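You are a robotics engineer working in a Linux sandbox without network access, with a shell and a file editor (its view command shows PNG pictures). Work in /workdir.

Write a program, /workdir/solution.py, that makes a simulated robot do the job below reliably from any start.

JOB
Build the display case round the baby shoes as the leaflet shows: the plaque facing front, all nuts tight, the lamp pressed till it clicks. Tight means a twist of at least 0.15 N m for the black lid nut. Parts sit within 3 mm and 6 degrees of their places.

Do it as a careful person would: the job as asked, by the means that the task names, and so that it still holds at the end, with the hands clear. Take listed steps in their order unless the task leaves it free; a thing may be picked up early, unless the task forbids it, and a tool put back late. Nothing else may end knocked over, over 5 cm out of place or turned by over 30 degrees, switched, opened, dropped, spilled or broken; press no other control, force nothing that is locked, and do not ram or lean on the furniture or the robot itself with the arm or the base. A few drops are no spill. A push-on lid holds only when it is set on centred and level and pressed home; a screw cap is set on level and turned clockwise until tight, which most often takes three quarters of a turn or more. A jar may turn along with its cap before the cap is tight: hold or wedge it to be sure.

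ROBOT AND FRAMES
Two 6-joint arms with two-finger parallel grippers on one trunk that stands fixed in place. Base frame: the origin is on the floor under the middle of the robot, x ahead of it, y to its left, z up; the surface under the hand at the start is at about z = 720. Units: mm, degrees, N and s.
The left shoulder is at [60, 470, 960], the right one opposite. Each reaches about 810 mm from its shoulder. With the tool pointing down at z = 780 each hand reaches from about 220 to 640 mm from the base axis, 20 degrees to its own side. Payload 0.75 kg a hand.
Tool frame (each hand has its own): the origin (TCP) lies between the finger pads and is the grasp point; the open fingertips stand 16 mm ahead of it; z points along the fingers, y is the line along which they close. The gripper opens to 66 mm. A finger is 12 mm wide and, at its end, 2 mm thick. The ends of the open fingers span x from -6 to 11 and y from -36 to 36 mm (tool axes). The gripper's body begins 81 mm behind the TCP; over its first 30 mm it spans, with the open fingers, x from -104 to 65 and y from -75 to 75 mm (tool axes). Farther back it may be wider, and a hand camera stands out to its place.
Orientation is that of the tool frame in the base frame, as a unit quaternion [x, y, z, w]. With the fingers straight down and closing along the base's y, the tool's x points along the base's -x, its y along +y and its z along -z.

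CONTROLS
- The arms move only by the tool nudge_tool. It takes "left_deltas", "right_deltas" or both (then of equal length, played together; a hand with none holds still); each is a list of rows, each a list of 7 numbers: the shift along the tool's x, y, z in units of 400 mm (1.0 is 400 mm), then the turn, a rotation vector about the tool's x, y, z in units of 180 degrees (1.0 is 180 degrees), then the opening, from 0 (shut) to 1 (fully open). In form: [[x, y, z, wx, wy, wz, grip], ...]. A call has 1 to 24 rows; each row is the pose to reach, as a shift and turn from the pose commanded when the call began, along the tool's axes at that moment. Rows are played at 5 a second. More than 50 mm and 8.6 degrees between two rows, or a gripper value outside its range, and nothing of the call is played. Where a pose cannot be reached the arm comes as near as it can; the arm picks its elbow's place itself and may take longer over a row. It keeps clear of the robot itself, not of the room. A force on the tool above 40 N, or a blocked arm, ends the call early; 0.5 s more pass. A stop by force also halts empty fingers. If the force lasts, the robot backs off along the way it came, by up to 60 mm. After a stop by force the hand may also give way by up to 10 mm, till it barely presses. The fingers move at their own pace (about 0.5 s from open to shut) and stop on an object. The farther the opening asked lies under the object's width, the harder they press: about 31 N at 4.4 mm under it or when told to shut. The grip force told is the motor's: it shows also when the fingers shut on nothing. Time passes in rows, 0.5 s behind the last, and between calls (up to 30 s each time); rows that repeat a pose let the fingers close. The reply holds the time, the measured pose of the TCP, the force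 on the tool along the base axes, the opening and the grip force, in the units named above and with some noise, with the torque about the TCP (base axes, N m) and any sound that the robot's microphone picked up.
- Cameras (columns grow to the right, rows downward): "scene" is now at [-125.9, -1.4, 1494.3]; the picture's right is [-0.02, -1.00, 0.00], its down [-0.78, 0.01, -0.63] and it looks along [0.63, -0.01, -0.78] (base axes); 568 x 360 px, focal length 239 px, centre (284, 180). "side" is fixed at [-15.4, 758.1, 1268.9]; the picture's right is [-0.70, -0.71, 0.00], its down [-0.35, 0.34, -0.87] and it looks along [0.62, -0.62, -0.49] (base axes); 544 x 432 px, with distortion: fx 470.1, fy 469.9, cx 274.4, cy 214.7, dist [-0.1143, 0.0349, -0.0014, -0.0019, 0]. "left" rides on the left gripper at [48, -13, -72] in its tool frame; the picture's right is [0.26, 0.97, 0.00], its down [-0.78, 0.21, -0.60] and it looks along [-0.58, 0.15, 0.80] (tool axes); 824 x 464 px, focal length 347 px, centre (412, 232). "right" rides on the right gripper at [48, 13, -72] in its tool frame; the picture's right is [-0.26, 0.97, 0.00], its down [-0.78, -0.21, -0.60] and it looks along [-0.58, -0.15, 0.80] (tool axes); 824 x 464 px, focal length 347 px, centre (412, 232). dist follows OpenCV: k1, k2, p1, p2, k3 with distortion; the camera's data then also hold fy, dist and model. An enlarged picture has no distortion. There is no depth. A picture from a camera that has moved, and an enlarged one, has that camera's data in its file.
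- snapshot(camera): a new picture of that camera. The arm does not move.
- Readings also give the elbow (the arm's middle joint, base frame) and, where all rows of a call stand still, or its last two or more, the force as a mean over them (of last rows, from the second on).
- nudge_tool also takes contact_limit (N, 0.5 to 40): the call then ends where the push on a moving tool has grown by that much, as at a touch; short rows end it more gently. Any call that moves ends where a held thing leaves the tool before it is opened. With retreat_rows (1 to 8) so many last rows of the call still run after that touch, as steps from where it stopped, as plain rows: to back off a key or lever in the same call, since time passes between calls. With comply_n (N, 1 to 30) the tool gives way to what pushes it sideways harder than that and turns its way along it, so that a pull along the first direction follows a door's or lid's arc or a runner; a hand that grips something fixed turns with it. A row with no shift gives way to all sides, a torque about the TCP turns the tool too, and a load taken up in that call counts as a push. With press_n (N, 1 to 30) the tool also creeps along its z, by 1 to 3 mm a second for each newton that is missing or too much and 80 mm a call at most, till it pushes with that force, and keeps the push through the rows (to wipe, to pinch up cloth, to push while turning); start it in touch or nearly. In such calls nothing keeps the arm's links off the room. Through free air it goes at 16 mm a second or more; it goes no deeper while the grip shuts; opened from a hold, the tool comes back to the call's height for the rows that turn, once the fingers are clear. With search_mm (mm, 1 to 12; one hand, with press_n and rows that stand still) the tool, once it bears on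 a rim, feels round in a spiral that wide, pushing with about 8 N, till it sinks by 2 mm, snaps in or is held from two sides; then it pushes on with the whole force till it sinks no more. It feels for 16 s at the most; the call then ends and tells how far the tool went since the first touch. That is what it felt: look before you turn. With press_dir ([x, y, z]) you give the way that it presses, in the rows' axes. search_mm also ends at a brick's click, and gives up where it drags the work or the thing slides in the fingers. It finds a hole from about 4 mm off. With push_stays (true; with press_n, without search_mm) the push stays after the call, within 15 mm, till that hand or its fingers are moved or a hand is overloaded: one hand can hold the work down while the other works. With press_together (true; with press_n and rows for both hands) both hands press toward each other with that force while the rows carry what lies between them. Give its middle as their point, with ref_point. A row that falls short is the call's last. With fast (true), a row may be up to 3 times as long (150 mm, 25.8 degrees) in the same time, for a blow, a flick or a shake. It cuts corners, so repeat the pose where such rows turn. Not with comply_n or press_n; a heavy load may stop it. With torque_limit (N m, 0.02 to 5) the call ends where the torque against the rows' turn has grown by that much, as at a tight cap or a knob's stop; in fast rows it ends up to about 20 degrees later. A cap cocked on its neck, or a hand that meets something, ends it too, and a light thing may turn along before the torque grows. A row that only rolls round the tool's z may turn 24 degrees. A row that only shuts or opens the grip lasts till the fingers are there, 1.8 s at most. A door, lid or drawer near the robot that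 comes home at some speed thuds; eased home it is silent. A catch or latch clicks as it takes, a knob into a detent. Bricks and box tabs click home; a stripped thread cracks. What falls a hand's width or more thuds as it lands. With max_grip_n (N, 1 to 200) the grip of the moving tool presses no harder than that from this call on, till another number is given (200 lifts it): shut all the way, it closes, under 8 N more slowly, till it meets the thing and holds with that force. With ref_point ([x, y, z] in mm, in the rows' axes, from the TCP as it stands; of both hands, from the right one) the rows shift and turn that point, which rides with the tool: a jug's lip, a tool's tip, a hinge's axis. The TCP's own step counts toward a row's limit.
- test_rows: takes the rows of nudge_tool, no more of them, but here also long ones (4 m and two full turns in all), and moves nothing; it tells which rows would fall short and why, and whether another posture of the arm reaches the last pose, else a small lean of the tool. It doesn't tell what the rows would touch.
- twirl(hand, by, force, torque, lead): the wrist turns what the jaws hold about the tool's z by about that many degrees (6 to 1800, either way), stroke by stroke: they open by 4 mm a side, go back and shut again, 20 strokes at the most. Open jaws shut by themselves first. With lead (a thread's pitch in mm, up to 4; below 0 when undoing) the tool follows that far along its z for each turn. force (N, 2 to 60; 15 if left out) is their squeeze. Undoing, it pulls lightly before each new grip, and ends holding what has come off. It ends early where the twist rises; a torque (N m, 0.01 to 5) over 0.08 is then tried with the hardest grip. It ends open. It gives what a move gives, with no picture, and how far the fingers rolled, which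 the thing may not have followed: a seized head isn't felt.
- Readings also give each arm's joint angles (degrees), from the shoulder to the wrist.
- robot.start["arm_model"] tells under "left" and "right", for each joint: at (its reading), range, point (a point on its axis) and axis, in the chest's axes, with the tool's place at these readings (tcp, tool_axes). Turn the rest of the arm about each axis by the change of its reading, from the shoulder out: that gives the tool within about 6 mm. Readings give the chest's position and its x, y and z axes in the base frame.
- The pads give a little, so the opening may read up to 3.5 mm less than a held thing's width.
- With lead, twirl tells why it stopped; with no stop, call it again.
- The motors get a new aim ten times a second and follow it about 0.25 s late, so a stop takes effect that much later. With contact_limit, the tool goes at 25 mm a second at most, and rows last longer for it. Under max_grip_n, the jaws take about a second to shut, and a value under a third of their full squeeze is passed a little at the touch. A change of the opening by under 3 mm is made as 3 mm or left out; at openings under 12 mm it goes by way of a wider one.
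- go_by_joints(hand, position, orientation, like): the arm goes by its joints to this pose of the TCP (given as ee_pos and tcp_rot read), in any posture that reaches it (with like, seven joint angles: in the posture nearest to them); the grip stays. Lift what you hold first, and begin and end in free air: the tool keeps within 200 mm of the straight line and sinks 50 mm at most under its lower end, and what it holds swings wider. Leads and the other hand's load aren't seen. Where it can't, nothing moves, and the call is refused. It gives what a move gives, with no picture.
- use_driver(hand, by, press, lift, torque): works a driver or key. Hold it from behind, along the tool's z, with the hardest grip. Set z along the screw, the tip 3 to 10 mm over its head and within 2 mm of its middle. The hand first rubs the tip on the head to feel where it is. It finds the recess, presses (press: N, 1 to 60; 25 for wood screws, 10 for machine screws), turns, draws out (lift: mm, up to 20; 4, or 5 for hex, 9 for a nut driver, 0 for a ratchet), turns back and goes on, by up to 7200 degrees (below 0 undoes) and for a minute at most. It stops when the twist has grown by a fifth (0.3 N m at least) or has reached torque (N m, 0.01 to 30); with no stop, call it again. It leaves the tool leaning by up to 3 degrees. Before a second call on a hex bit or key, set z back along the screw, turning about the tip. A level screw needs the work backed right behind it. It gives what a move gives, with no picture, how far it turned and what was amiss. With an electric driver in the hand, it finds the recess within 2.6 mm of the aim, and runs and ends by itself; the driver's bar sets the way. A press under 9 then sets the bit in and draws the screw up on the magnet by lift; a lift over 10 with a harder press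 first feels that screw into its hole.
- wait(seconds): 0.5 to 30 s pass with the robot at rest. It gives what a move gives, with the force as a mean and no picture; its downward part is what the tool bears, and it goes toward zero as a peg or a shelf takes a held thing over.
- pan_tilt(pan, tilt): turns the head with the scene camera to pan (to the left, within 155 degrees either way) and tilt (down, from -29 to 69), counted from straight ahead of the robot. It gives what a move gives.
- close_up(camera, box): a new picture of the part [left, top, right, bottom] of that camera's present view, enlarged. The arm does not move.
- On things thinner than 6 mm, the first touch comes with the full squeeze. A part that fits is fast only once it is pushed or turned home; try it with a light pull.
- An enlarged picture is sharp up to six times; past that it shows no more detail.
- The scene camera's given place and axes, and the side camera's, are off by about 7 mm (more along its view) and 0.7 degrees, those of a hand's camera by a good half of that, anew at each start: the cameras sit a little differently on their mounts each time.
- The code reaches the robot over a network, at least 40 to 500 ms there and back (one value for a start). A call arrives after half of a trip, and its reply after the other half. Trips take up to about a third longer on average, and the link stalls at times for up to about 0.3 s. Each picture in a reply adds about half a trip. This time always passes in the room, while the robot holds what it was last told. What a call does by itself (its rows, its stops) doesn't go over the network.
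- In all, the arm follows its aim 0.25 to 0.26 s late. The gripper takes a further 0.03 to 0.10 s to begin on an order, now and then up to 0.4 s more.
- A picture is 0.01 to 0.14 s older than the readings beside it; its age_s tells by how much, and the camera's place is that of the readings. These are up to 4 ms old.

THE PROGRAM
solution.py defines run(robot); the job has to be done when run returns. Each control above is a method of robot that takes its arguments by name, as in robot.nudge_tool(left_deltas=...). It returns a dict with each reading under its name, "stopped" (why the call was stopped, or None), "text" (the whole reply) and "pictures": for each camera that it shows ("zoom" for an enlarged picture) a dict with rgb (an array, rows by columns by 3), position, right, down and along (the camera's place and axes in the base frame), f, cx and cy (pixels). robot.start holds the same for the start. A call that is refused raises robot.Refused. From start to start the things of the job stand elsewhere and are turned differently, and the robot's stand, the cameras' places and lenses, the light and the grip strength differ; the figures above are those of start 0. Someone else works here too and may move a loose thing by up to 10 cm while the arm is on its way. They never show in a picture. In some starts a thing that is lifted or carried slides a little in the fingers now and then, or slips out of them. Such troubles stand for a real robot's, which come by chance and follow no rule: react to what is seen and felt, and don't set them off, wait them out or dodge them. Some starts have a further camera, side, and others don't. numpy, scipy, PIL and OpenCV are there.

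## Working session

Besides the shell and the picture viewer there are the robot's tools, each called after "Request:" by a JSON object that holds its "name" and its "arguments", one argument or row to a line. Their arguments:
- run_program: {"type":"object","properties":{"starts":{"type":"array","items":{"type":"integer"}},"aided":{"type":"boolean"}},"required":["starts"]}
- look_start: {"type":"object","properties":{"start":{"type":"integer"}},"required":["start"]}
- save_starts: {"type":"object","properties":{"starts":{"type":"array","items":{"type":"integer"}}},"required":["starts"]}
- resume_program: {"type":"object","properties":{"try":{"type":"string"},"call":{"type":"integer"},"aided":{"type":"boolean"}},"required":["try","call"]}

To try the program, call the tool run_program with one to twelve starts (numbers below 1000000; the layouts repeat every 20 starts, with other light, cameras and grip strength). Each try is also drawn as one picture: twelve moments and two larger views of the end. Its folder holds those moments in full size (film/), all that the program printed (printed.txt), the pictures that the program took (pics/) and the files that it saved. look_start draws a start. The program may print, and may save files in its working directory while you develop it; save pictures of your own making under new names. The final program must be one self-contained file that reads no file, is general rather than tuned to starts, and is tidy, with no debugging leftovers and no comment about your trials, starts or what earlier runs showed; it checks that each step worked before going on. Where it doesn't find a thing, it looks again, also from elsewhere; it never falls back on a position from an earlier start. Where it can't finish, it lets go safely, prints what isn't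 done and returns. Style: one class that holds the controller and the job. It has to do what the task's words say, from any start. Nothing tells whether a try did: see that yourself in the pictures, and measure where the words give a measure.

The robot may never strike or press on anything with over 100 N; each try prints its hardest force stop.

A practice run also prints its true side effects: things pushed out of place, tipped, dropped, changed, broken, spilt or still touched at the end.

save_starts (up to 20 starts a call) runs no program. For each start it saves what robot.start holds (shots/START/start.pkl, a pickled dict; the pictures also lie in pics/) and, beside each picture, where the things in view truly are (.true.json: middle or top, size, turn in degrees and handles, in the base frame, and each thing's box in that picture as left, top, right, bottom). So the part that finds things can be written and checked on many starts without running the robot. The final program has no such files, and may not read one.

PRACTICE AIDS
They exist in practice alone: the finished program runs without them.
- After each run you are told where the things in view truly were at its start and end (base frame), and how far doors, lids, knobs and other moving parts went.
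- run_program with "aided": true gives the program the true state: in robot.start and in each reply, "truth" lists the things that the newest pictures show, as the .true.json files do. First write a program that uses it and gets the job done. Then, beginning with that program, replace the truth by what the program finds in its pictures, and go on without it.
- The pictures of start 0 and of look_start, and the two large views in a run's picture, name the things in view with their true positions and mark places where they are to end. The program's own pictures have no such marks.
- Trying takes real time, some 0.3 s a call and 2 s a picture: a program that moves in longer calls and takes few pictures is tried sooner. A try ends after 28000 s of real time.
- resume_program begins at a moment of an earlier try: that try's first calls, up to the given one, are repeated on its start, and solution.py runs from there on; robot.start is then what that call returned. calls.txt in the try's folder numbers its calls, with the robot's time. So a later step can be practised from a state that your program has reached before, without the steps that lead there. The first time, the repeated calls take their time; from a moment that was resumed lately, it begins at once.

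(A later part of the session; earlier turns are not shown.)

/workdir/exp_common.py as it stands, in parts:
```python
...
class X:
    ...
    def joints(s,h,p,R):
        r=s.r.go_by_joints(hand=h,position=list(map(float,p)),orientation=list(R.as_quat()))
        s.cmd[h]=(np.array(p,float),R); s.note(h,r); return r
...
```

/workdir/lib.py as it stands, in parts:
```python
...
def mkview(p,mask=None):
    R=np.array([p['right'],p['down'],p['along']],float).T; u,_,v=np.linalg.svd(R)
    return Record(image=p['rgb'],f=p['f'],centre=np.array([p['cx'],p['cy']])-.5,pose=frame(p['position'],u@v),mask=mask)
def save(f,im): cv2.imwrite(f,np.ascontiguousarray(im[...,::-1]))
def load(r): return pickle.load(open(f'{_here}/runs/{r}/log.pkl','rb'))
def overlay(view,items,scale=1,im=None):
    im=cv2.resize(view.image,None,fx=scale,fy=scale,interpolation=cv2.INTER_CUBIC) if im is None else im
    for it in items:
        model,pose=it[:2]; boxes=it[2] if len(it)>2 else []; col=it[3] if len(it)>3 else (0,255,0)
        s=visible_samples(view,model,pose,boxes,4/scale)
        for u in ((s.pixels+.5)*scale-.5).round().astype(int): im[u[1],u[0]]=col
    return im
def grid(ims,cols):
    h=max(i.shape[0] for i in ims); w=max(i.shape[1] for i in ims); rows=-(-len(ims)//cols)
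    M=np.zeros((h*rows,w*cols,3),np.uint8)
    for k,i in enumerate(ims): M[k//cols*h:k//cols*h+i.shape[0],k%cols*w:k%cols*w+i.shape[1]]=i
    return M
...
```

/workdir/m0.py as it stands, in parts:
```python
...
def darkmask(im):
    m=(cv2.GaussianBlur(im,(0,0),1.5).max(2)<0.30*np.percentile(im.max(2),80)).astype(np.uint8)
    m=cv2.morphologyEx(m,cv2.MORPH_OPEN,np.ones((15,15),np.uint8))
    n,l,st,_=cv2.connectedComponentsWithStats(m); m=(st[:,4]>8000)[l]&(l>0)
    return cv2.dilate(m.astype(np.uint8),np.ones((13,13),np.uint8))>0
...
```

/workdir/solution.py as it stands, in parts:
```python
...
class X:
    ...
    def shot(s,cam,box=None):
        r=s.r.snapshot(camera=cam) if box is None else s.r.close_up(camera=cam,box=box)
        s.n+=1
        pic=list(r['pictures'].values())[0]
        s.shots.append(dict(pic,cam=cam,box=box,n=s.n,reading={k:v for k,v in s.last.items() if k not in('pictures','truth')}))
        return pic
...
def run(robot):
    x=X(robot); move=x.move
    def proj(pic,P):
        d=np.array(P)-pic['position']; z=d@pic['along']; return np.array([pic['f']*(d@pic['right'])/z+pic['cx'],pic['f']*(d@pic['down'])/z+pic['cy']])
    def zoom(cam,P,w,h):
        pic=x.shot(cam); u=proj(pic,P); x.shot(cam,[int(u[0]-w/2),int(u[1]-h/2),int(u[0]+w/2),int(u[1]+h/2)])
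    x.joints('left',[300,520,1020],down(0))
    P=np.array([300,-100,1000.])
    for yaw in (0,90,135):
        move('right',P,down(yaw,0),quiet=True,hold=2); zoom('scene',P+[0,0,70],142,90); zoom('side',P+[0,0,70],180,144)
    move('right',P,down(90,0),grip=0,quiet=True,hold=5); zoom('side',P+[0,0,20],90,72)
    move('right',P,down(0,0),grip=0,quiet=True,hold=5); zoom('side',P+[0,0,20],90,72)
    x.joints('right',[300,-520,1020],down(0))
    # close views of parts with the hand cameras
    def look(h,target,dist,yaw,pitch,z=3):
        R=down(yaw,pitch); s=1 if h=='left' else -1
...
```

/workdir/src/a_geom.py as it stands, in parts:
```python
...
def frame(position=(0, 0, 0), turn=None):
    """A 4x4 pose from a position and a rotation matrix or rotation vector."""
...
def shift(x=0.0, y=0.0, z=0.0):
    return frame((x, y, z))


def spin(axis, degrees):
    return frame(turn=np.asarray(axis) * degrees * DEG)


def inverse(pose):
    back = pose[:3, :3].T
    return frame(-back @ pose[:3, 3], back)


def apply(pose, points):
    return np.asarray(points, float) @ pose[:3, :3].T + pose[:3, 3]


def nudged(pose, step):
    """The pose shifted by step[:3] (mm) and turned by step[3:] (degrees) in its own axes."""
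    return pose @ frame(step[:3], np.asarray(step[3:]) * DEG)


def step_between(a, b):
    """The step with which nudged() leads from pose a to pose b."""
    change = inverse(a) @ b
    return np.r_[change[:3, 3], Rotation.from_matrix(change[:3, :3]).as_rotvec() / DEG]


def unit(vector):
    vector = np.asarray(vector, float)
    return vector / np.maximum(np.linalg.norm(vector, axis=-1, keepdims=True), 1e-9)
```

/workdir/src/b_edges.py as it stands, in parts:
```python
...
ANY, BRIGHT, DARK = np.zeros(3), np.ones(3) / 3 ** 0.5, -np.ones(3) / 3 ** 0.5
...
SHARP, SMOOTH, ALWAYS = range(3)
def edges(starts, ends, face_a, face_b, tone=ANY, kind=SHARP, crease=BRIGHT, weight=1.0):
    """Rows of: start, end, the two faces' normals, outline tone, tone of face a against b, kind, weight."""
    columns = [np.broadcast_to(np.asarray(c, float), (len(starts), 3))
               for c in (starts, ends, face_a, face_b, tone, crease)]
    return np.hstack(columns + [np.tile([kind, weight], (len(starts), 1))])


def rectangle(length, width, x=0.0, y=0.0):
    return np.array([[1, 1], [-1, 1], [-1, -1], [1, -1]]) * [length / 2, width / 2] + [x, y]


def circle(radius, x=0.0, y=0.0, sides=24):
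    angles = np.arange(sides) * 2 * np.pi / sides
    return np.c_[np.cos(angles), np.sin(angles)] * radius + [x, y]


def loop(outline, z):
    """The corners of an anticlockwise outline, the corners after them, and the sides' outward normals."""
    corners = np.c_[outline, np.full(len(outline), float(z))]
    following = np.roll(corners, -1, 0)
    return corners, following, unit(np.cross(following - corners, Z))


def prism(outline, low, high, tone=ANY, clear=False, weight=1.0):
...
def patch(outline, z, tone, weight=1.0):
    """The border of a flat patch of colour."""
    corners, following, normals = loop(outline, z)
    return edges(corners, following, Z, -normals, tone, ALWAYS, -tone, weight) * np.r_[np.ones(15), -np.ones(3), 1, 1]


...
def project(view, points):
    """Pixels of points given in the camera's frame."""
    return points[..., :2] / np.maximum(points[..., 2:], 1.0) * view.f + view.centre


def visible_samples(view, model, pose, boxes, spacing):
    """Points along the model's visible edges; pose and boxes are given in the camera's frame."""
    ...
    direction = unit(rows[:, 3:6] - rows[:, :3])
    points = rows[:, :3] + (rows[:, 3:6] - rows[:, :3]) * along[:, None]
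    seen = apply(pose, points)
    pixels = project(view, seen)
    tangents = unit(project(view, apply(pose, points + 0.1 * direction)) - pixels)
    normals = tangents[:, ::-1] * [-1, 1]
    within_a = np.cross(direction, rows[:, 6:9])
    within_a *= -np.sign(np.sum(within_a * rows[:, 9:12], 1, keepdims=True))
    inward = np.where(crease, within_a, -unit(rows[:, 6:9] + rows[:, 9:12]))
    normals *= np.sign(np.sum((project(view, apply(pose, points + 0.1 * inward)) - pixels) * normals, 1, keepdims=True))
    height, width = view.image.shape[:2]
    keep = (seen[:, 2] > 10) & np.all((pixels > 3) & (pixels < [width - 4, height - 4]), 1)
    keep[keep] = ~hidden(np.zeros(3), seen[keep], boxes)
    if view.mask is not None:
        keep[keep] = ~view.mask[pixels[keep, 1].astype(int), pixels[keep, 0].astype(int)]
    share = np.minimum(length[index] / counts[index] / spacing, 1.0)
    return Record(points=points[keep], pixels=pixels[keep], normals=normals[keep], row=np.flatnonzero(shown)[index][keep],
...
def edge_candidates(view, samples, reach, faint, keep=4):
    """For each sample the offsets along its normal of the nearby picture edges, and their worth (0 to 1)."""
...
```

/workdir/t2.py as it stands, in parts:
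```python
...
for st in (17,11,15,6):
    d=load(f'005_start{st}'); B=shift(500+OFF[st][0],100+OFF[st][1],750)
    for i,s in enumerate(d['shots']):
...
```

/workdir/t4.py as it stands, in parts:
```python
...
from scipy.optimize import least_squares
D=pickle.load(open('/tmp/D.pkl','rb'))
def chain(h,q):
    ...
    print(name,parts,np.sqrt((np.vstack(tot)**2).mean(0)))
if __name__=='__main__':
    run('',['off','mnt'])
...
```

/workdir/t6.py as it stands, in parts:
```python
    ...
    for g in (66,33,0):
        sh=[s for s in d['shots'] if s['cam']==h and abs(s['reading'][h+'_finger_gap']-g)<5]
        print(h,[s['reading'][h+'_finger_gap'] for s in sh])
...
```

```bash
cd /workdir; python3 - <<'EOF'
s=open('solution.py').read()
s=s.replace("u=proj(pic,P); x.shot(cam,[","u=proj(pic,P); u=np.clip(u,[w/2,h/2],np.array(pic['rgb'].shape[1::-1])-[w/2,h/2]); x.shot(cam,[").replace("P=np.array([300,-100,1000.])","P=np.array([300,-60,920.])")
open('solution.py','w').write(s)
EOF
```

```text
(no output)
```

Request:
{"name": "run_program", "arguments": {
  "starts": [17]
}}

```text
start 17: the program ran to its end; ended at 143 s after 128 calls; force stops 0; side effects: none; picture: runs/007_start17/film.png
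truly, at the start (base frame, mm): baby shoe middle [353.0, -235.0, 754.0], turned -90.0 degrees; baby shoe middle [275.0, -235.0, 754.0], turned -90.0 degrees; cedar cube middle [468.0, -130.0, 742.0], turned -86.0 degrees; brass plaque middle [348.0, -365.0, 746.0], turned -90.0 degrees; grooved corner post middle [495.0, 90.0, 771.0], turned -90.0 degrees; grooved corner post middle [495.0, 30.0, 771.0], turned -90.0 degrees; grooved corner post middle [495.0, -30.0, 771.0], turned -90.0 degrees; grooved corner post middle [495.0, -90.0, 771.0], turned -90.0 degrees; green back panel middle [518.0, -270.0, 768.0], turned -90.0 degrees; long clear pane middle [483.0, -270.0, 768.0], turned -90.0 degrees; short clear pane middle [448.0, -270.0, 768.0], turned -90.0 degrees; short clear pane middle [413.0, -270.0, 768.0], turned -90.0 degrees; clear case lid middle [428.0, 280.0, 751.0], turned -90.0 degrees; black lid nut middle [278.0, 392.0, 736.0], turned -90.0 degrees; black lid nut middle [278.0, 339.0, 736.0], turned -90.0 degrees; black lid nut middle [278.0, 286.0, 736.0], turned -90.0 degrees
truly, at the end (base frame, mm): baby shoe middle [353.0, -235.0, 754.0], turned -90.0 degrees; baby shoe middle [275.0, -235.0, 754.0], turned -90.0 degrees; cedar cube middle [468.0, -130.0, 742.0], turned -86.0 degrees; brass plaque middle [348.0, -365.0, 746.0], turned -90.0 degrees; grooved corner post middle [495.0, 90.0, 771.0], turned -90.0 degrees; grooved corner post middle [495.0, 30.0, 771.0], turned -90.0 degrees; grooved corner post middle [495.0, -30.0, 771.0], turned -90.0 degrees; grooved corner post middle [495.0, -90.0, 771.0], turned -90.0 degrees; green back panel middle [518.0, -270.0, 768.0], turned -90.0 degrees; long clear pane middle [483.0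, -270.0, 768.0], turned -90.0 degrees; short clear pane middle [448.0, -270.0, 768.0], turned -90.0 degrees; short clear pane middle [413.0, -270.0, 768.0], turned -90.0 degrees; clear case lid middle [428.0, 280.0, 751.0], turned -90.0 degrees; black lid nut middle [278.0, 392.0, 736.0], turned -90.0 degrees; black lid nut middle [278.0, 339.0, 736.0], turned -90.0 degrees; black lid nut middle [278.0, 286.0, 736.0], turned -90.0 degrees
left [ 300.  520. 1020.] err [ 0.1 -0.6 -4. ] [-0.11  1.15  0.  ] F [5.2, 1.2, 1.8] t 2.0 None [-11.5, -20.1, 0.0, 119.0, -0.1, 82.2, -11.6]
right [ 300. -520. 1020.] err [ 1.   1.5 -3.9] [ 0.23  0.8  -0.11] F [3.2, 0.4, 1.4] t 21.5 None [-11.5, -20.2, 0.0, 119.1, 0.1, 82.0, -11.4]
right [ 300. -520. 1020.] err [ 1.2  1.6 -4.3] [0.23 0.69 0.46] F [3.3, -0.7, 1.9] t 98.8 None [-11.3, -20.2, 0.0, 119.1, 0.0, 81.8, -11.9]
```

```bash
cd /workdir; python3 - <<'EOF'
from lib import *
d=load('007_start17'); S=d['shots']
print([(i,s['cam'][0]) for i,s in enumerate(S) if s['box']])
g=lambda im:(255*(im/255)**.6).astype(np.uint8)
save('/tmp/a.png',grid([g(S[i]['rgb']) for i in (1,5,3,7,11,13,15)],4))
EOF
```

```text
[(1, 's'), (3, 's'), (5, 's'), (7, 's'), (9, 's'), (11, 's'), (13, 's'), (15, 's'), (17, 'r'), (19, 'r'), (21, 'r'), (23, 'r'), (25, 'r'), (27, 'r'), (29, 'r'), (31, 'r'), (33, 'r'), (35, 'r'), (37, 'r'), (39, 'r'), (41, 'r'), (43, 'r'), (45, 'r'), (47, 'r'), (49, 'l'), (51, 'l'), (53, 'l'), (55, 'l'), (57, 'l'), (59, 'l'), (61, 'l'), (63, 'l'), (65, 'l'), (67, 'l')]
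```

View /tmp/a.png

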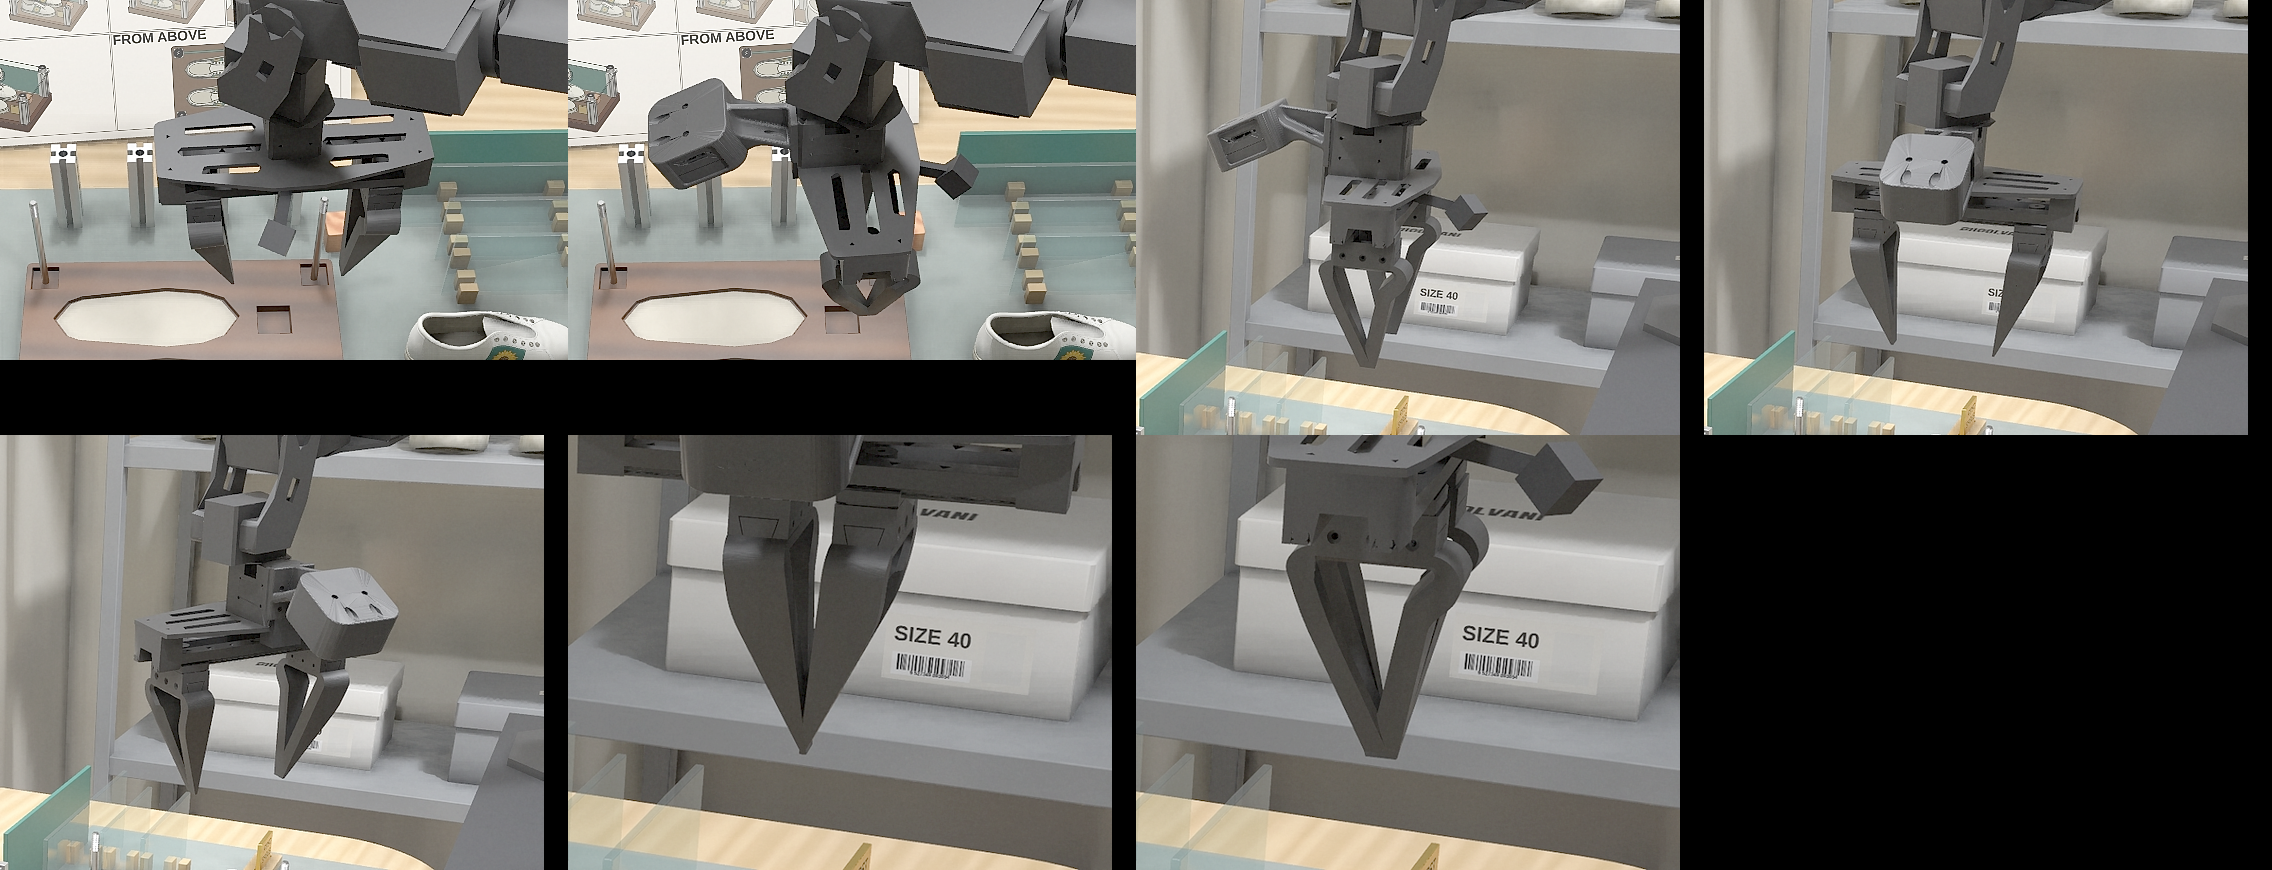

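```bash
cd /workdir; cat > t7.py <<'EOF'
from m0 import *
from scipy.optimize import least_squares
from kin import readpose
D=pickle.load(open('/tmp/D.pkl','rb'))
MN={(17,'left'):[-2.82,-2.63,6.05,.17,-.03,.02],(17,'right'):[-1.2,-.66,-3.2,-.13,.16,.06],(11,'left'):[-1.3,-.38,1.89,-.63,-.06,-.03],(11,'right'):[1.85,-3.28,-5.03,.3,-.13,.02],
(15,'left'):[-.5,1.11,-3.56,.09,.33,.18],(15,'right'):[-2.54,6.24,.73,.44,-.01,-.02],(6,'left'):[-1.18,2.83,1.76,.04,0,.02],(6,'right'):[.4,-3.11,3.68,.3,-.08,.09]}
Xc=nudged(D[17,'right'][0],MN[17,'right']); v=Record(f=346.7,centre=np.array([411.5,231.5]))
P=lambda p,g,s:project(v,apply(inverse(Xc),[p[0],s*(g/2+p[1]),p[2]]))
def ld(a,b,u): d=unit(b-a); return (u-a)[0]*d[1]-(u-a)[1]*d[0]
def res(x):
    A,B,O,I=x[:3],x[3:6],np.r_[x[6:8],-40],np.r_[x[8:10],-40]; r=[]
    for g,s,u in[(66,-1,(304,186)),(66,1,(524,131)),(33,-1,(357,174)),(33,1,(466,146)),(0,1,(408,161))]: r+=list(P(A,g,s)-u)
    for g,s,u in[(66,-1,(317,211)),(66,1,(525,162)),(33,-1,(365,199))]: r+=list(P(B,g,s)-u)
    for g,s,u in[(66,-1,(100,306)),(66,1,(810,157)),(33,-1,(206,287)),(33,1,(666,185)),(0,-1,(262,268)),(0,1,(536,211))]: r+=[ld(P(A+[0,1,0],g,s),P(O,g,s),np.array(u))]
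    for g,s,u in[(66,-1,(272,464)),(66,1,(690,464)),(33,-1,(340,464)),(33,1,(581,464))]: r+=[ld(P(B,g,s),P(I,g,s),np.array(u))]
    return r
r=least_squares(res,[5,0,16,-5,0,16,20,20,-20,0]); print(r.x,r.fun)
F0=dict(ax=r.x[0],ay=r.x[1],az=r.x[2],bx=r.x[3],by=r.x[4],ox=r.x[6],oy=r.x[7],ix=r.x[8],iy=r.x[9],cy=r.x[1]+1.2,cx=r.x[0])
def fing(g,gap):
    g=Record(**g); rows=[]
    for s in(1,-1):
        p=lambda x,y,z:np.array([x,s*(gap/2+y),z])
        A,B,C,O,I=p(g.ax,g.ay,g.az),p(g.bx,g.by,g.az),p(g.cx,g.cy,g.az),p(g.ox,g.oy,-40),p(g.ix,g.iy,-40)
        for a,b,inw in[(C+(O-C)*.03,C+(O-C)*.8,-s*Y),(B+(I-B)*.03,B+(I-B)*.95,s*Y),(A+(B-A)*.1,A+(B-A)*.9,s*Y)]:
            if gap<20 and inw@Y*s>0: continue
            rows.append(edges([a],[b],-inw,-inw,DARK,ALWAYS,DARK))
    m=np.vstack(rows); return m
import lib
obs=[]
for st in(17,11,15,6):
    d=load(f'005_start{st}')
    for h in('left','right'):
        for s in d['shots']:
            if s['cam']==h: obs.append(dict(view=mkview(s),key=(st,h),args=(s['reading'][h+'_finger_gap'],)))
pickle.dump((F0,MN),open('/tmp/F0.pkl','wb'))
ims=[]
for o in obs[16:20]: ims.append(overlay(o['view'],[(fing(F0,*o['args']),inverse(nudged(D[o['key']][0],MN[o['key']])))]))
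save('/tmp/a.png',grid(ims[:2],2))
EOF
python3 t7.py; python3 - <<'EOF'
from lib import *
d=load('007_start17'); S=d['shots']
save('/tmp/b.png',cv2.resize(grid([S[i]['rgb'] for i in (17,19,21,27,29,31,37,39,45,49,57,63)],3),None,fx=.8,fy=.8,interpolation=cv2.INTER_AREA))
EOF
```

```text
[  8.48   0.23  19.2   -1.05   0.36  19.69  19.05  29.33 -22.52   6.47] [ 0.45  0.28 -1.3   1.93 -2.21 -0.02 -1.51  1.16  1.07 -0.29  0.11 -0.54 -0.12  0.29  0.02  0.35  0.04  6.95 14.06  3.68 -1.11 -3.27  1.99  3.25  0.28 -1.99]
```

View /tmp/b.png

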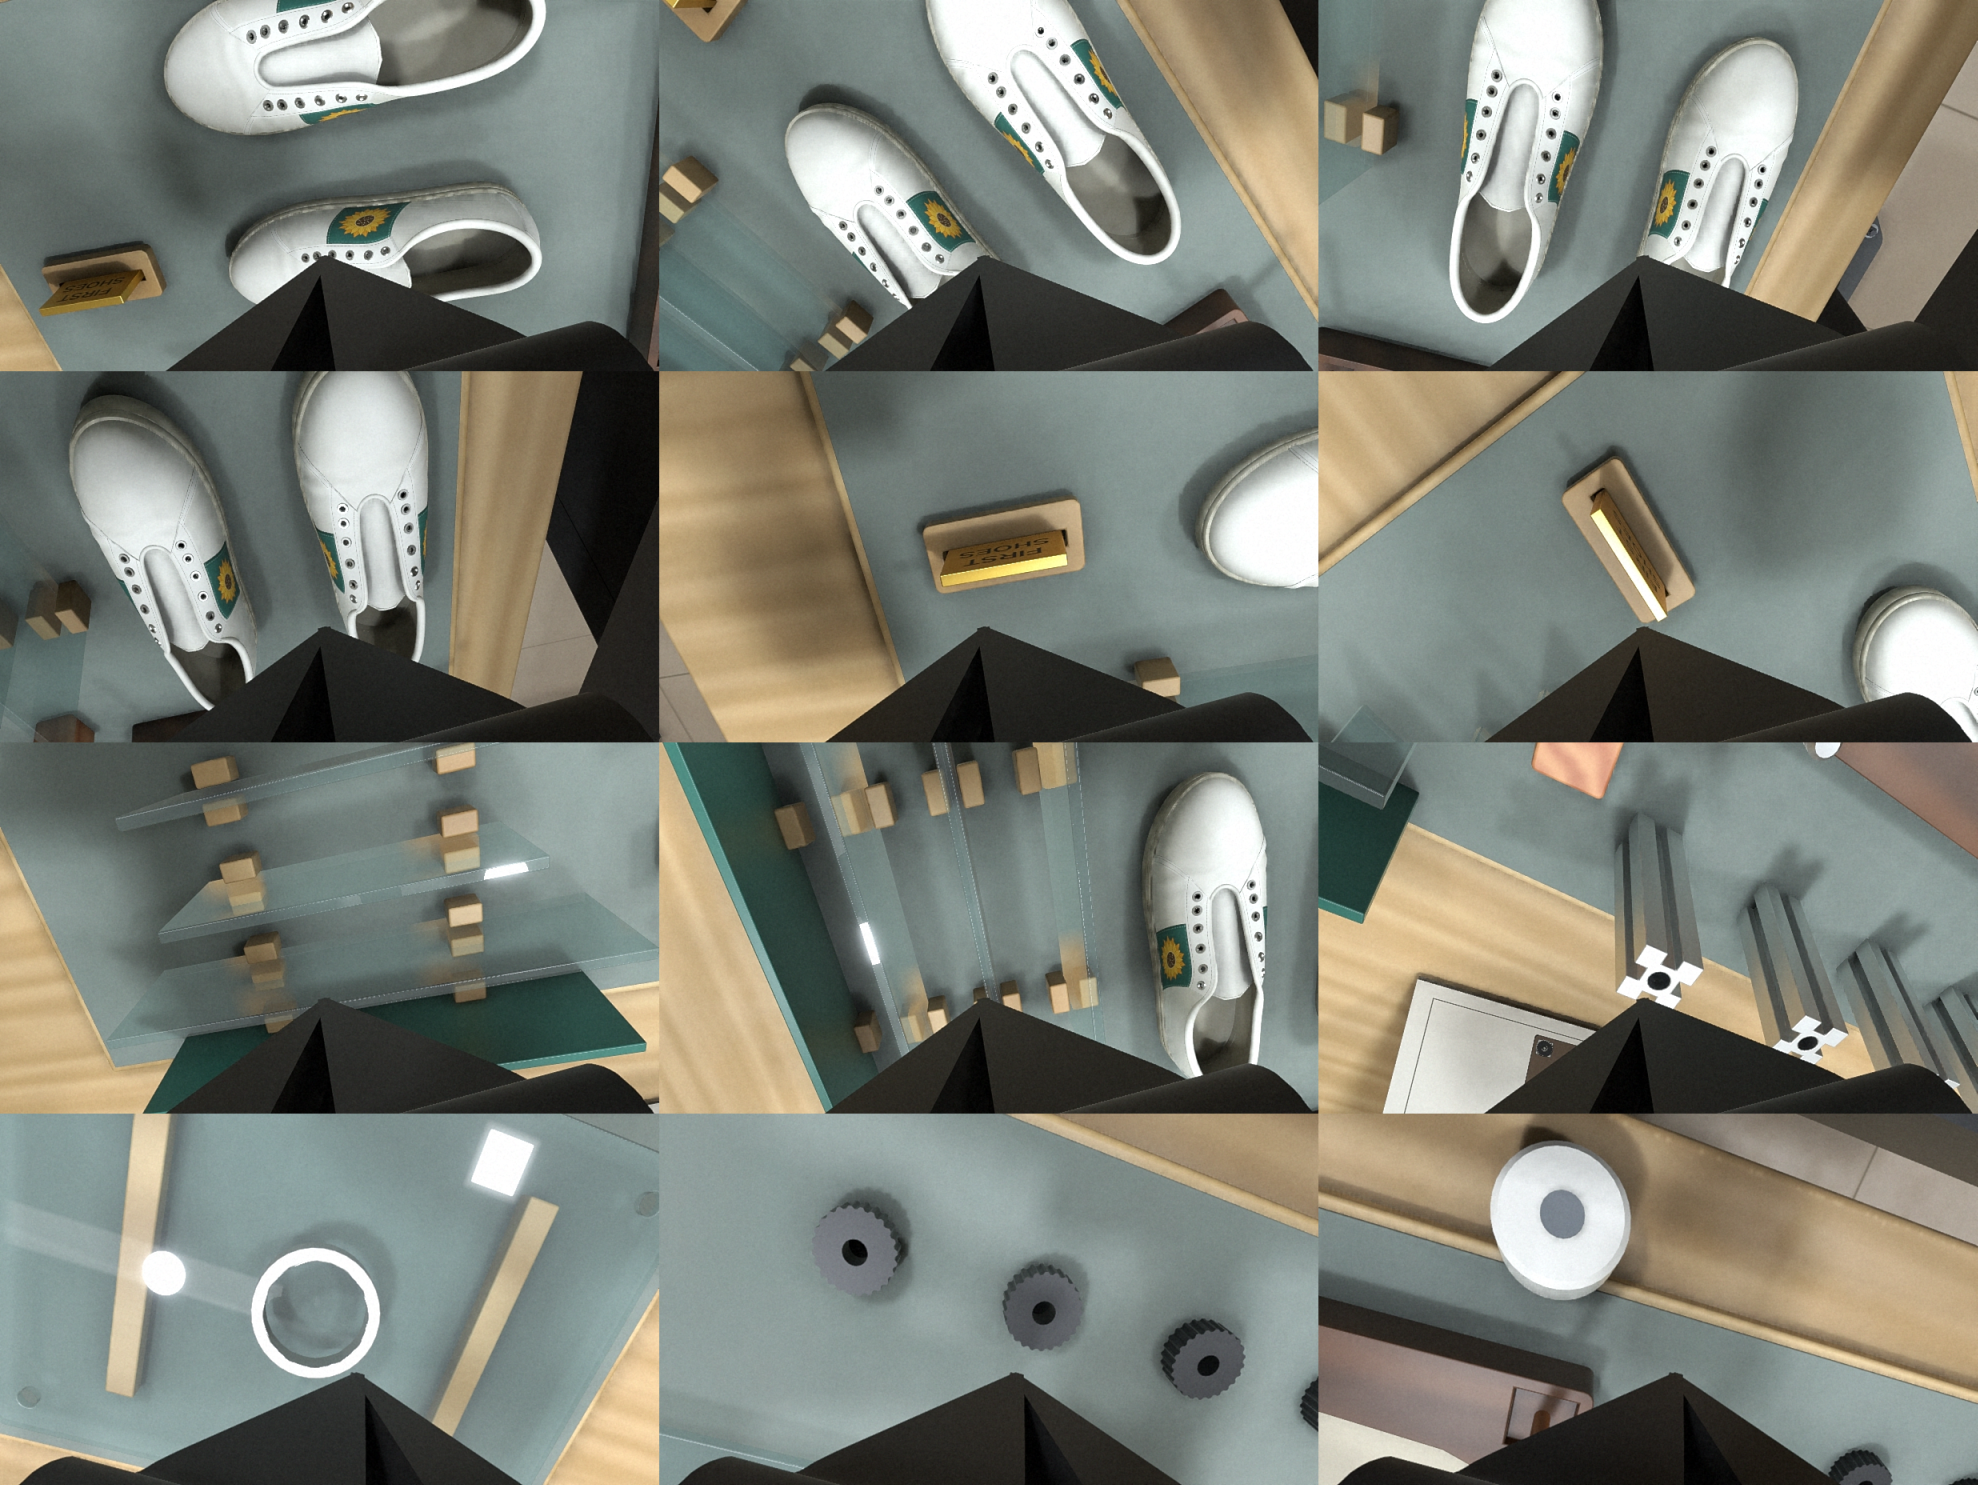

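```bash
cd /workdir; cat > src/c_arm.py <<'EOF'


# ---------------------------------------------------------------- arm kinematics

UPPER_ARM, FOREARM, WRIST_TO_TCP = np.array([60.0, 0.0, 300.0]), 300.0, 199.7
LINKS = [shift(), shift(), frame(UPPER_ARM), shift(z=200), shift(z=FOREARM - 200), shift(z=70)]
JOINT_AXES = [Z, Y, Y, Z, Y, Z]
# How far each joint's seat, and last the camera's, may lie from its drawing (mm and degrees).
SEAT_ERRORS = np.array([[12, 12, 6, 0.4, 0.4, 2.5], [1, 1, 1, 0.2, 1.2, 0.2], [0.6, 0.6, 1, 0.2, 1.2, 0.2],
                        [0.7, 0.7, 0.7, 0.2, 0.3, 3.0], [0.7, 0.7, 0.7, 0.2, 2.5, 0.2], [0.7, 0.7, 0.5, 0.2, 0.2, 3.5],
                        [3, 3, 3, 0.35, 0.35, 0.35]])


def forward(shoulder, joints, errors=None):
    """The tool's pose at these joint angles (degrees); errors are in units of SEAT_ERRORS."""
    pose = frame(shoulder)
    for k in range(6):
        pose = pose @ LINKS[k]
        if errors is not None:
            pose = nudged(pose, errors[6 * k:6 * k + 6] * SEAT_ERRORS[k])
        pose = pose @ spin(JOINT_AXES[k], joints[k])
    return pose @ shift(z=WRIST_TO_TCP - 70)


def backward(shoulder, pose):
    """The joint angles, elbow up, for a tool pose; beyond reach the arm is stretched towards it."""
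    wrist = pose[:3, 3] - pose[:3, 2] * WRIST_TO_TCP - shoulder
    upper, crank = np.linalg.norm(UPPER_ARM), np.arctan2(UPPER_ARM[0], UPPER_ARM[2])
    bend = np.arccos(np.clip((wrist @ wrist - upper ** 2 - FOREARM ** 2) / (2 * upper * FOREARM), -1, 1))
    heading = np.arctan2(wrist[1], wrist[0])
    lean = np.arctan2(np.hypot(*wrist[:2]), wrist[2]) - np.arctan2(FOREARM * np.sin(bend), upper + FOREARM * np.cos(bend))
    rest = (spin(Z, heading / DEG) @ spin(Y, (lean + bend) / DEG))[:3, :3].T @ pose[:3, :3]
    return np.array([heading, lean - crank, bend + crank, np.arctan2(rest[1, 2], rest[0, 2]),
                     np.arccos(np.clip(rest[2, 2], -1, 1)), np.arctan2(rest[2, 1], -rest[2, 0])]) / DEG
EOF
cat >> m0.py <<'EOF'
SH={'left':np.array([60,470,960.]),'right':np.array([60,-470,960.])}
def readpose(r,h): return frame(r[h+'_ee_pos'],Rotation.from_quat(r[h+'_tcp_rot']).as_matrix())
def campred(h,X0,q,e): return nudged(forward(SH[h],q,e)@X0,e[36:]*SEAT_ERRORS[6])
def calib(h,X0,data):
    e=np.zeros(42); W=np.array([.5,.5,.5,.15,.15,.15])
    f=lambda e:np.concatenate([step_between(campred(h,X0,q,e)@shift(z=150),C@shift(z=150))/W for q,C in data])
    for it in range(3):
        r=f(e); J=np.stack([(f(e+.001*a)-r)/.001 for a in np.eye(42)],1); e=e-np.linalg.solve(J.T@J+np.eye(42),J.T@r+e)
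    return e
EOF
cat > t8.py <<'EOF'
from m0 import *
D=pickle.load(open('/tmp/D.pkl','rb'))
E={k:calib(k[1],X0,[(q/DEG,C) for q,C,_ in rows]) for k,(X0,rows) in D.items()}
pickle.dump({k:(D[k][0],E[k]) for k in E},open('E.pkl','wb'))
MN={k:E[k][36:]*SEAT_ERRORS[6] for k in E}
F=dict(ax=7.5,ay=.2,bx=-2,by=.3,cx=7.5,cy=1.2,ox=20,oy=28,ix=-21,iy=6,az=16)
def fing(g,gap):
    g=Record(**g); rows=[]
    for s in(1,-1):
        p=lambda x,y,z:np.array([x,s*(gap/2+y),z])
        A,B,C,O,I=p(g.ax,g.ay,g.az),p(g.bx,g.by,g.az),p(g.cx,g.cy,g.az),p(g.ox,g.oy,-40),p(g.ix,g.iy,-40)
        for a,b,inw in[(C+(O-C)*.03,C+(O-C)*.7,-s*Y),(B+(I-B)*.03,B+(I-B)*.9,s*Y),(A+(B-A)*.1,A+(B-A)*.9,s*Y)]:
            if gap<20 and inw@Y*s>0: continue
            rows.append(edges([a],[b],-inw,-inw,DARK,ALWAYS,DARK))
    m=np.vstack(rows); return m
# mean pictures per (start, hand, gap)
obs=[]
for st in(17,11,15,6):
    d=load(f'005_start{st}')
    for h in('left','right'):
        for gap in(66,33,0):
            sh=[s for s in d['shots'] if s['cam']==h and abs(s['reading'][h+'_finger_gap']-gap)<5]
            v=mkview(sh[0]); v.image=np.mean([s['rgb'] for s in sh],0).astype(np.uint8)
            obs.append(dict(view=v,key=(st,h),args=(np.mean([s['reading'][h+'_finger_gap'] for s in sh]).round(1),)))
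pickle.dump(obs,open('/tmp/fobs.pkl','wb'))
if __name__=='__main__':
    ims=[overlay(o['view'],[(fing(F,*o['args']),inverse(nudged(D[o['key']][0],MN[o['key']])))]) for o in obs[:6]]
    save('/tmp/a.png',grid([i[80:] for i in ims],3)); print(MN)
EOF
sed -i 's/^    inward = np.where(crease, within_a, -unit(rows\[:, 6:9\] + rows\[:, 9:12\]))/    inward = np.where(crease \& within_a.any(1, keepdims=True), within_a, -unit(rows[:, 6:9] + rows[:, 9:12]))/' src/b_edges.py; python3 t8.py
```

```text
{(17, 'left'): array([-2.97, -0.56,  3.03,  0.2 , -0.01,  0.02]), (17, 'right'): array([-1.08, -0.09, -3.81, -0.05,  0.07,  0.04]), (11, 'left'): array([-1.49, -1.05,  2.74, -0.61, -0.06, -0.03]), (11, 'right'): array([ 1.79, -3.21, -4.92,  0.31, -0.07, -0.01]), (15, 'left'): array([-0.63,  0.5 , -3.  ,  0.09,  0.3 ,  0.2 ]), (15, 'right'): array([-2.48,  5.76,  1.06,  0.38, -0.02,  0.  ]), (6, 'left'): array([-1.14,  2.53,  2.26,  0.05,  0.03,  0.04]), (6, 'right'): array([ 0.06, -2.54,  3.18,  0.29, -0.05,  0.02])}
```

View /tmp/a.png

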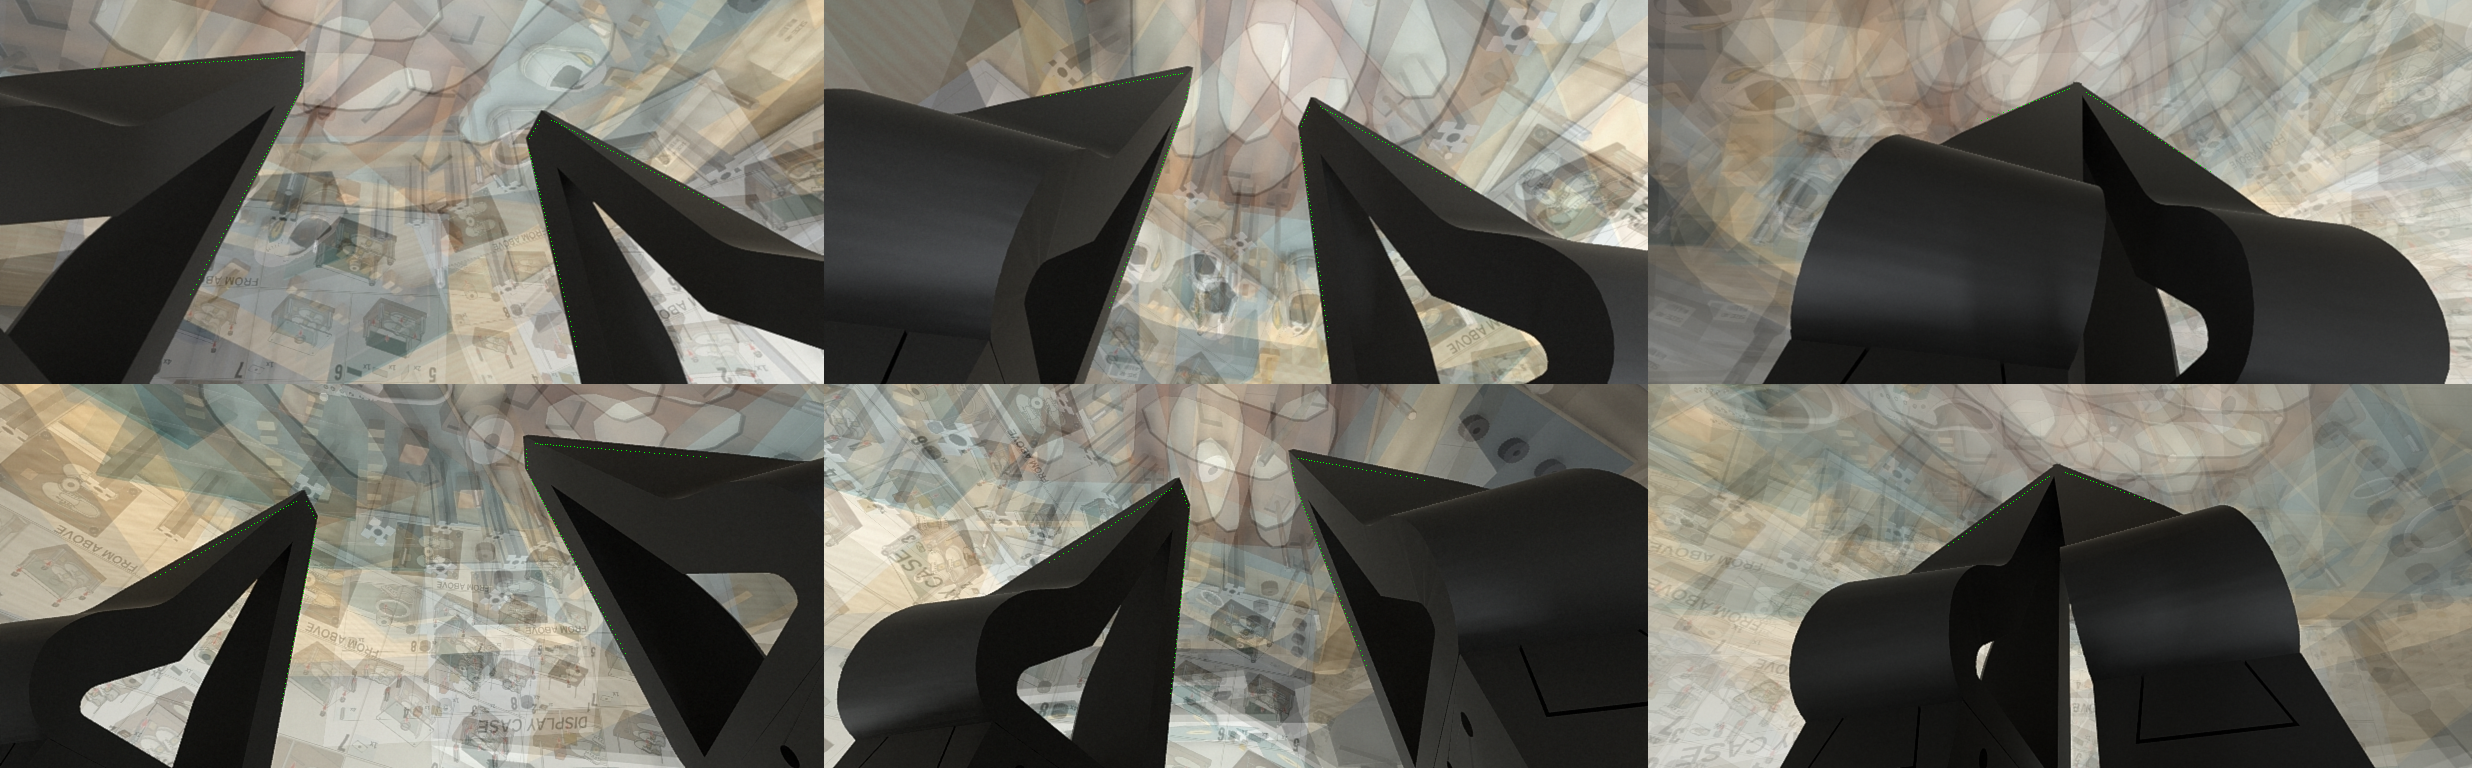

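```bash
cd /workdir; cat >> lib.py <<'EOF'
def joint_bundle(build,x0,sig,obs,reaches,faint=4,spacing=9,verbose=True):
    """build(x,o)->(model,pose); x prior N(x0,sig)"""
    x0=np.array(x0,float); x=x0.copy(); sig=np.array(sig,float); n=len(x)
    for rc in reaches:
        A=np.diag(1/sig**2); b=(x0-x)/sig**2; R=[];W=[]
        for o in obs:
            M,T=build(x,o); v=o['view']; s=visible_samples(v,M,T,o.get('boxes',[]),spacing)
            if len(s.points)<3: continue
            off,w=edge_candidates(v,s,rc,faint)
            near=w*np.exp(-.5*(off/(rc/2.))**2); k=near.argmax(1); r=off[np.arange(len(k)),k]; w=near.max(1)*s.weights/max(.4,rc/6)**2
            t=np.linalg.norm(s.points-M[s.row,:3],axis=1)/np.linalg.norm(M[s.row,3:6]-M[s.row,:3],axis=1)
            J=np.zeros((len(r),n))
            for j in o.get('uses',range(n)):
                xx=x.copy(); xx[j]+=.01; m,T2=build(xx,o)
                J[:,j]=np.sum((project(v,apply(T2,m[s.row,:3]+(m[s.row,3:6]-m[s.row,:3])*t[:,None]))-s.pixels)*s.normals,1)/.01
            A+=J.T*w@J; b+=J.T@(w*r); R.append(r);W.append(w*max(.4,rc/6)**2)
        x=x+np.linalg.solve(A,b); R=np.concatenate(R);W=np.concatenate(W)
    if verbose: print('reach',rc,'rms',np.sqrt(np.sum(W*R*R)/W.sum()).round(3),'w',W.mean().round(2))
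    return x,np.sqrt(np.diag(np.linalg.inv(A)))
EOF
cat > t9.py <<'EOF'
from t8 import *
keys=list(MN); names=list(F); n=len(names)
for o in obs: k=keys.index(o['key']); o['k']=k; o['uses']=list(range(n))+list(range(n+6*k,n+6*k+6))
def build(x,o): return fing(dict(zip(names,x)),*o['args']),inverse(nudged(D[o['key']][0],x[n+6*o['k']:n+6*o['k']+6]))
x0=np.r_[[F[k] for k in names],np.concatenate([MN[k] for k in keys])]
x,sd=joint_bundle(build,x0,np.r_[[3]*(n-1),.5,np.tile([1.2,1.2,1.2,.15,.15,.15],8)],obs,[16,12,8,5,3,2,2,2],faint=8)
print(dict(zip(names,x[:n].round(2).tolist())),sd[:n]); print((x-x0)[n:].reshape(8,6)); print(sd[n:n+6]); print(x[n:].reshape(8,6))
EOF
python3 t9.py
```

```text
reach 2 rms 0.379 w 0.88
{'ax': 7.5, 'ay': 0.04, 'bx': -1.04, 'by': -0.11, 'cx': 9.1, 'cy': 0.32, 'ox': 20.43, 'oy': 24.84, 'ix': -20.88, 'iy': 5.37, 'az': 16.1} [3.   0.07 0.42 0.02 0.42 0.07 0.42 0.17 0.43 0.04 0.33]
[[ 0.26  0.73 -1.43  0.02 -0.11 -0.01]
 [ 0.24  1.38 -1.12  0.   -0.06  0.02]
 [ 0.1   0.13  0.47  0.02  0.12 -0.22]
 [ 0.41 -0.4   0.66  0.08 -0.13  0.3 ]
 [ 0.01  0.51  0.23 -0.01  0.01 -0.06]
 [ 0.23 -0.51 -0.07 -0.09 -0.01 -0.02]
 [-0.43 -0.49  1.3   0.09 -0.03 -0.04]
 [-0.48 -0.83 -0.1  -0.05 -0.21  0.21]]
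[0.13 0.38 0.35 0.07 0.05 0.02]
[[-2.71  0.17  1.61  0.21 -0.12  0.02]
 [-0.84  1.29 -4.93 -0.04  0.01  0.06]
 [-1.4  -0.92  3.21 -0.59  0.06 -0.25]
 [ 2.21 -3.61 -4.26  0.39 -0.2   0.29]
 [-0.62  1.   -2.77  0.08  0.31  0.14]
 [-2.25  5.25  0.99  0.29 -0.03 -0.02]
 [-1.58  2.04  3.56  0.14  0.01 -0.  ]
 [-0.42 -3.37  3.09  0.23 -0.27  0.23]]
```

```bash
cd /workdir; cat >> m0.py <<'EOF'
def views7():
    E=pickle.load(open('E.pkl','rb')); d=load('007_start17'); V={}
    for i,s in enumerate(d['shots']):
        h=s['cam']
        if h not in SH: continue
        X0,e=E[17,h]; v=mkview(s); v.pose=campred(h,X0,backward(SH[h],v.pose@inverse(X0)),e); v.mask=darkmask(s['rgb']) if h=='right' or i<56 else None; V[i]=v
    return V
def cross(gw,gd):
    q=[(10,gw/2),(10,10),(gw/2,10),(gw/2,10-gd),(-gw/2,10-gd)]
    return np.array([p for k in range(4) for p in (np.array(q)@np.linalg.matrix_power([[0,1],[-1,0]],k))])
EOF
cat > t10.py <<'EOF'
from m0 import *
V=views7(); ims=[]
def solve(fn,g,places,idx,reaches,free=(1,1,.3,.2,.2,1),faint=4,show=None,crop=None):
    names=list(g); n=len(names); obs=[]
    for a,i in enumerate(idx):
        for j in (i,i+1):
            for b in range(len(places)): obs.append(dict(view=V[j],a=a,b=b,uses=list(range(n))+list(range(n+6*a,n+6*a+6))+list(range(n+6*len(idx)+6*b,n+6*len(idx)+6*b+6))))
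    def build(x,o):
        cam=nudged(o['view'].pose@shift(z=150),x[n+6*o['a']:n+6*o['a']+6])@shift(z=-150); k=n+6*len(idx)+6*o['b']
        return fn(Record(**dict(zip(names,x)))),inverse(cam)@nudged(places[o['b']],x[k:k+6])
    x,sd=joint_bundle(build,np.r_[list(g.values()),np.zeros(6*len(idx)+6*len(places))],np.r_[[3]*n,np.tile([1,1,1,.2,.2,.2],len(idx)),np.tile(free,len(places))],obs,reaches,faint)
    print({k:(round(a,2),round(b,2)) for k,a,b in zip(names,x.tolist(),sd.tolist())},x[n+6*len(idx):].reshape(-1,6))
    os_=[o for o in obs if o['view'] is V[show]]
    im=overlay(V[show],[build(x,o) for o in os_],2); u=(project(V[show],build(x,os_[0])[1][:3,3]+(0 if crop is None else build(x,os_[0])[1][:3,:3]@crop))*2).astype(int)
    im=np.pad(im,((300,300),(300,300),(0,0))); ims.append(im[u[1]+50:u[1]+550,u[0]+50:u[0]+550])
def post(g):
    top=cross(g.gw,g.gd); a,b,n=loop(top,81)
    return np.vstack([edges(a,b,Z,n,ANY),rim(circle(g.hr),81,BRIGHT),prism(rectangle(g.w,g.w),0,81)[8:]])
solve(post,dict(gw=5.2,gd=4,hr=3.5,w=20),[shift(495,y,730) for y in(-90,-30)],[44,46],[5,4,3,2,2,2],show=45,crop=[0,0,70])
solve(lambda g:np.vstack([prism(circle(g.r),0,g.h,DARK),rim(circle(g.hr),g.h,BRIGHT)]),dict(r=10.6,h=11,hr=3.2),[shift(278,y,730) for y in(286,339)],[56,58,60],[6,5,4,3,2,2],show=61)
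def lid(g):
    o=prism(rectangle(170,240),0,g.t,ANY,True)[:8]
    return np.vstack([o,prism(circle(g.ro,sides=32),g.t,g.h,BRIGHT)[:32],prism(circle(g.ro,sides=32),g.t,g.h,ANY)[32:],rim(circle(g.ri,sides=32),g.h,BRIGHT)]+[patch(circle(g.hr,a*70,b*105,12),z,ANY) for a in(1,-1) for b in(1,-1) for z in (0,g.t)])
solve(lid,dict(t=5,ro=24,ri=20,h=17,hr=4),[shift(428,280,742)],[48,50,52,54],[8,6,5,4,3,2,2],show=55,faint=2)
save('/tmp/a.png',grid(ims+[cv2.resize(V[i].image,None,fx=1,fy=1)[:,170:670] for i in (63,65,67)],3))
EOF
python3 t10.py
```

```text
reach 2 rms 0.514 w 0.58
{'gw': (5.56, 0.05), 'gd': (4.27, 0.03), 'hr': (3.61, 0.03), 'w': (20.24, 0.05)} [[ 1.59  0.13 -0.91 -0.26  0.49  1.22]
 [ 0.19  0.33  0.48 -0.24  0.3  -0.34]]
reach 2 rms 0.589 w 0.35
{'r': (10.69, 0.04), 'h': (10.89, 0.09), 'hr': (3.26, 0.02)} [[ 0.69  0.25  0.13  0.03  0.24  2.05]
 [ 0.69  0.25 -0.12 -0.14  0.15 -0.17]]
reach 2 rms 0.645 w 0.58
{'t': (3.27, 0.03), 'ro': (23.87, 0.01), 'ri': (19.42, 0.01), 'h': (14.85, 0.04), 'hr': (4.2, 0.02)} [[ 1.79  0.6   0.03  0.05  0.47 -0.2 ]]
```

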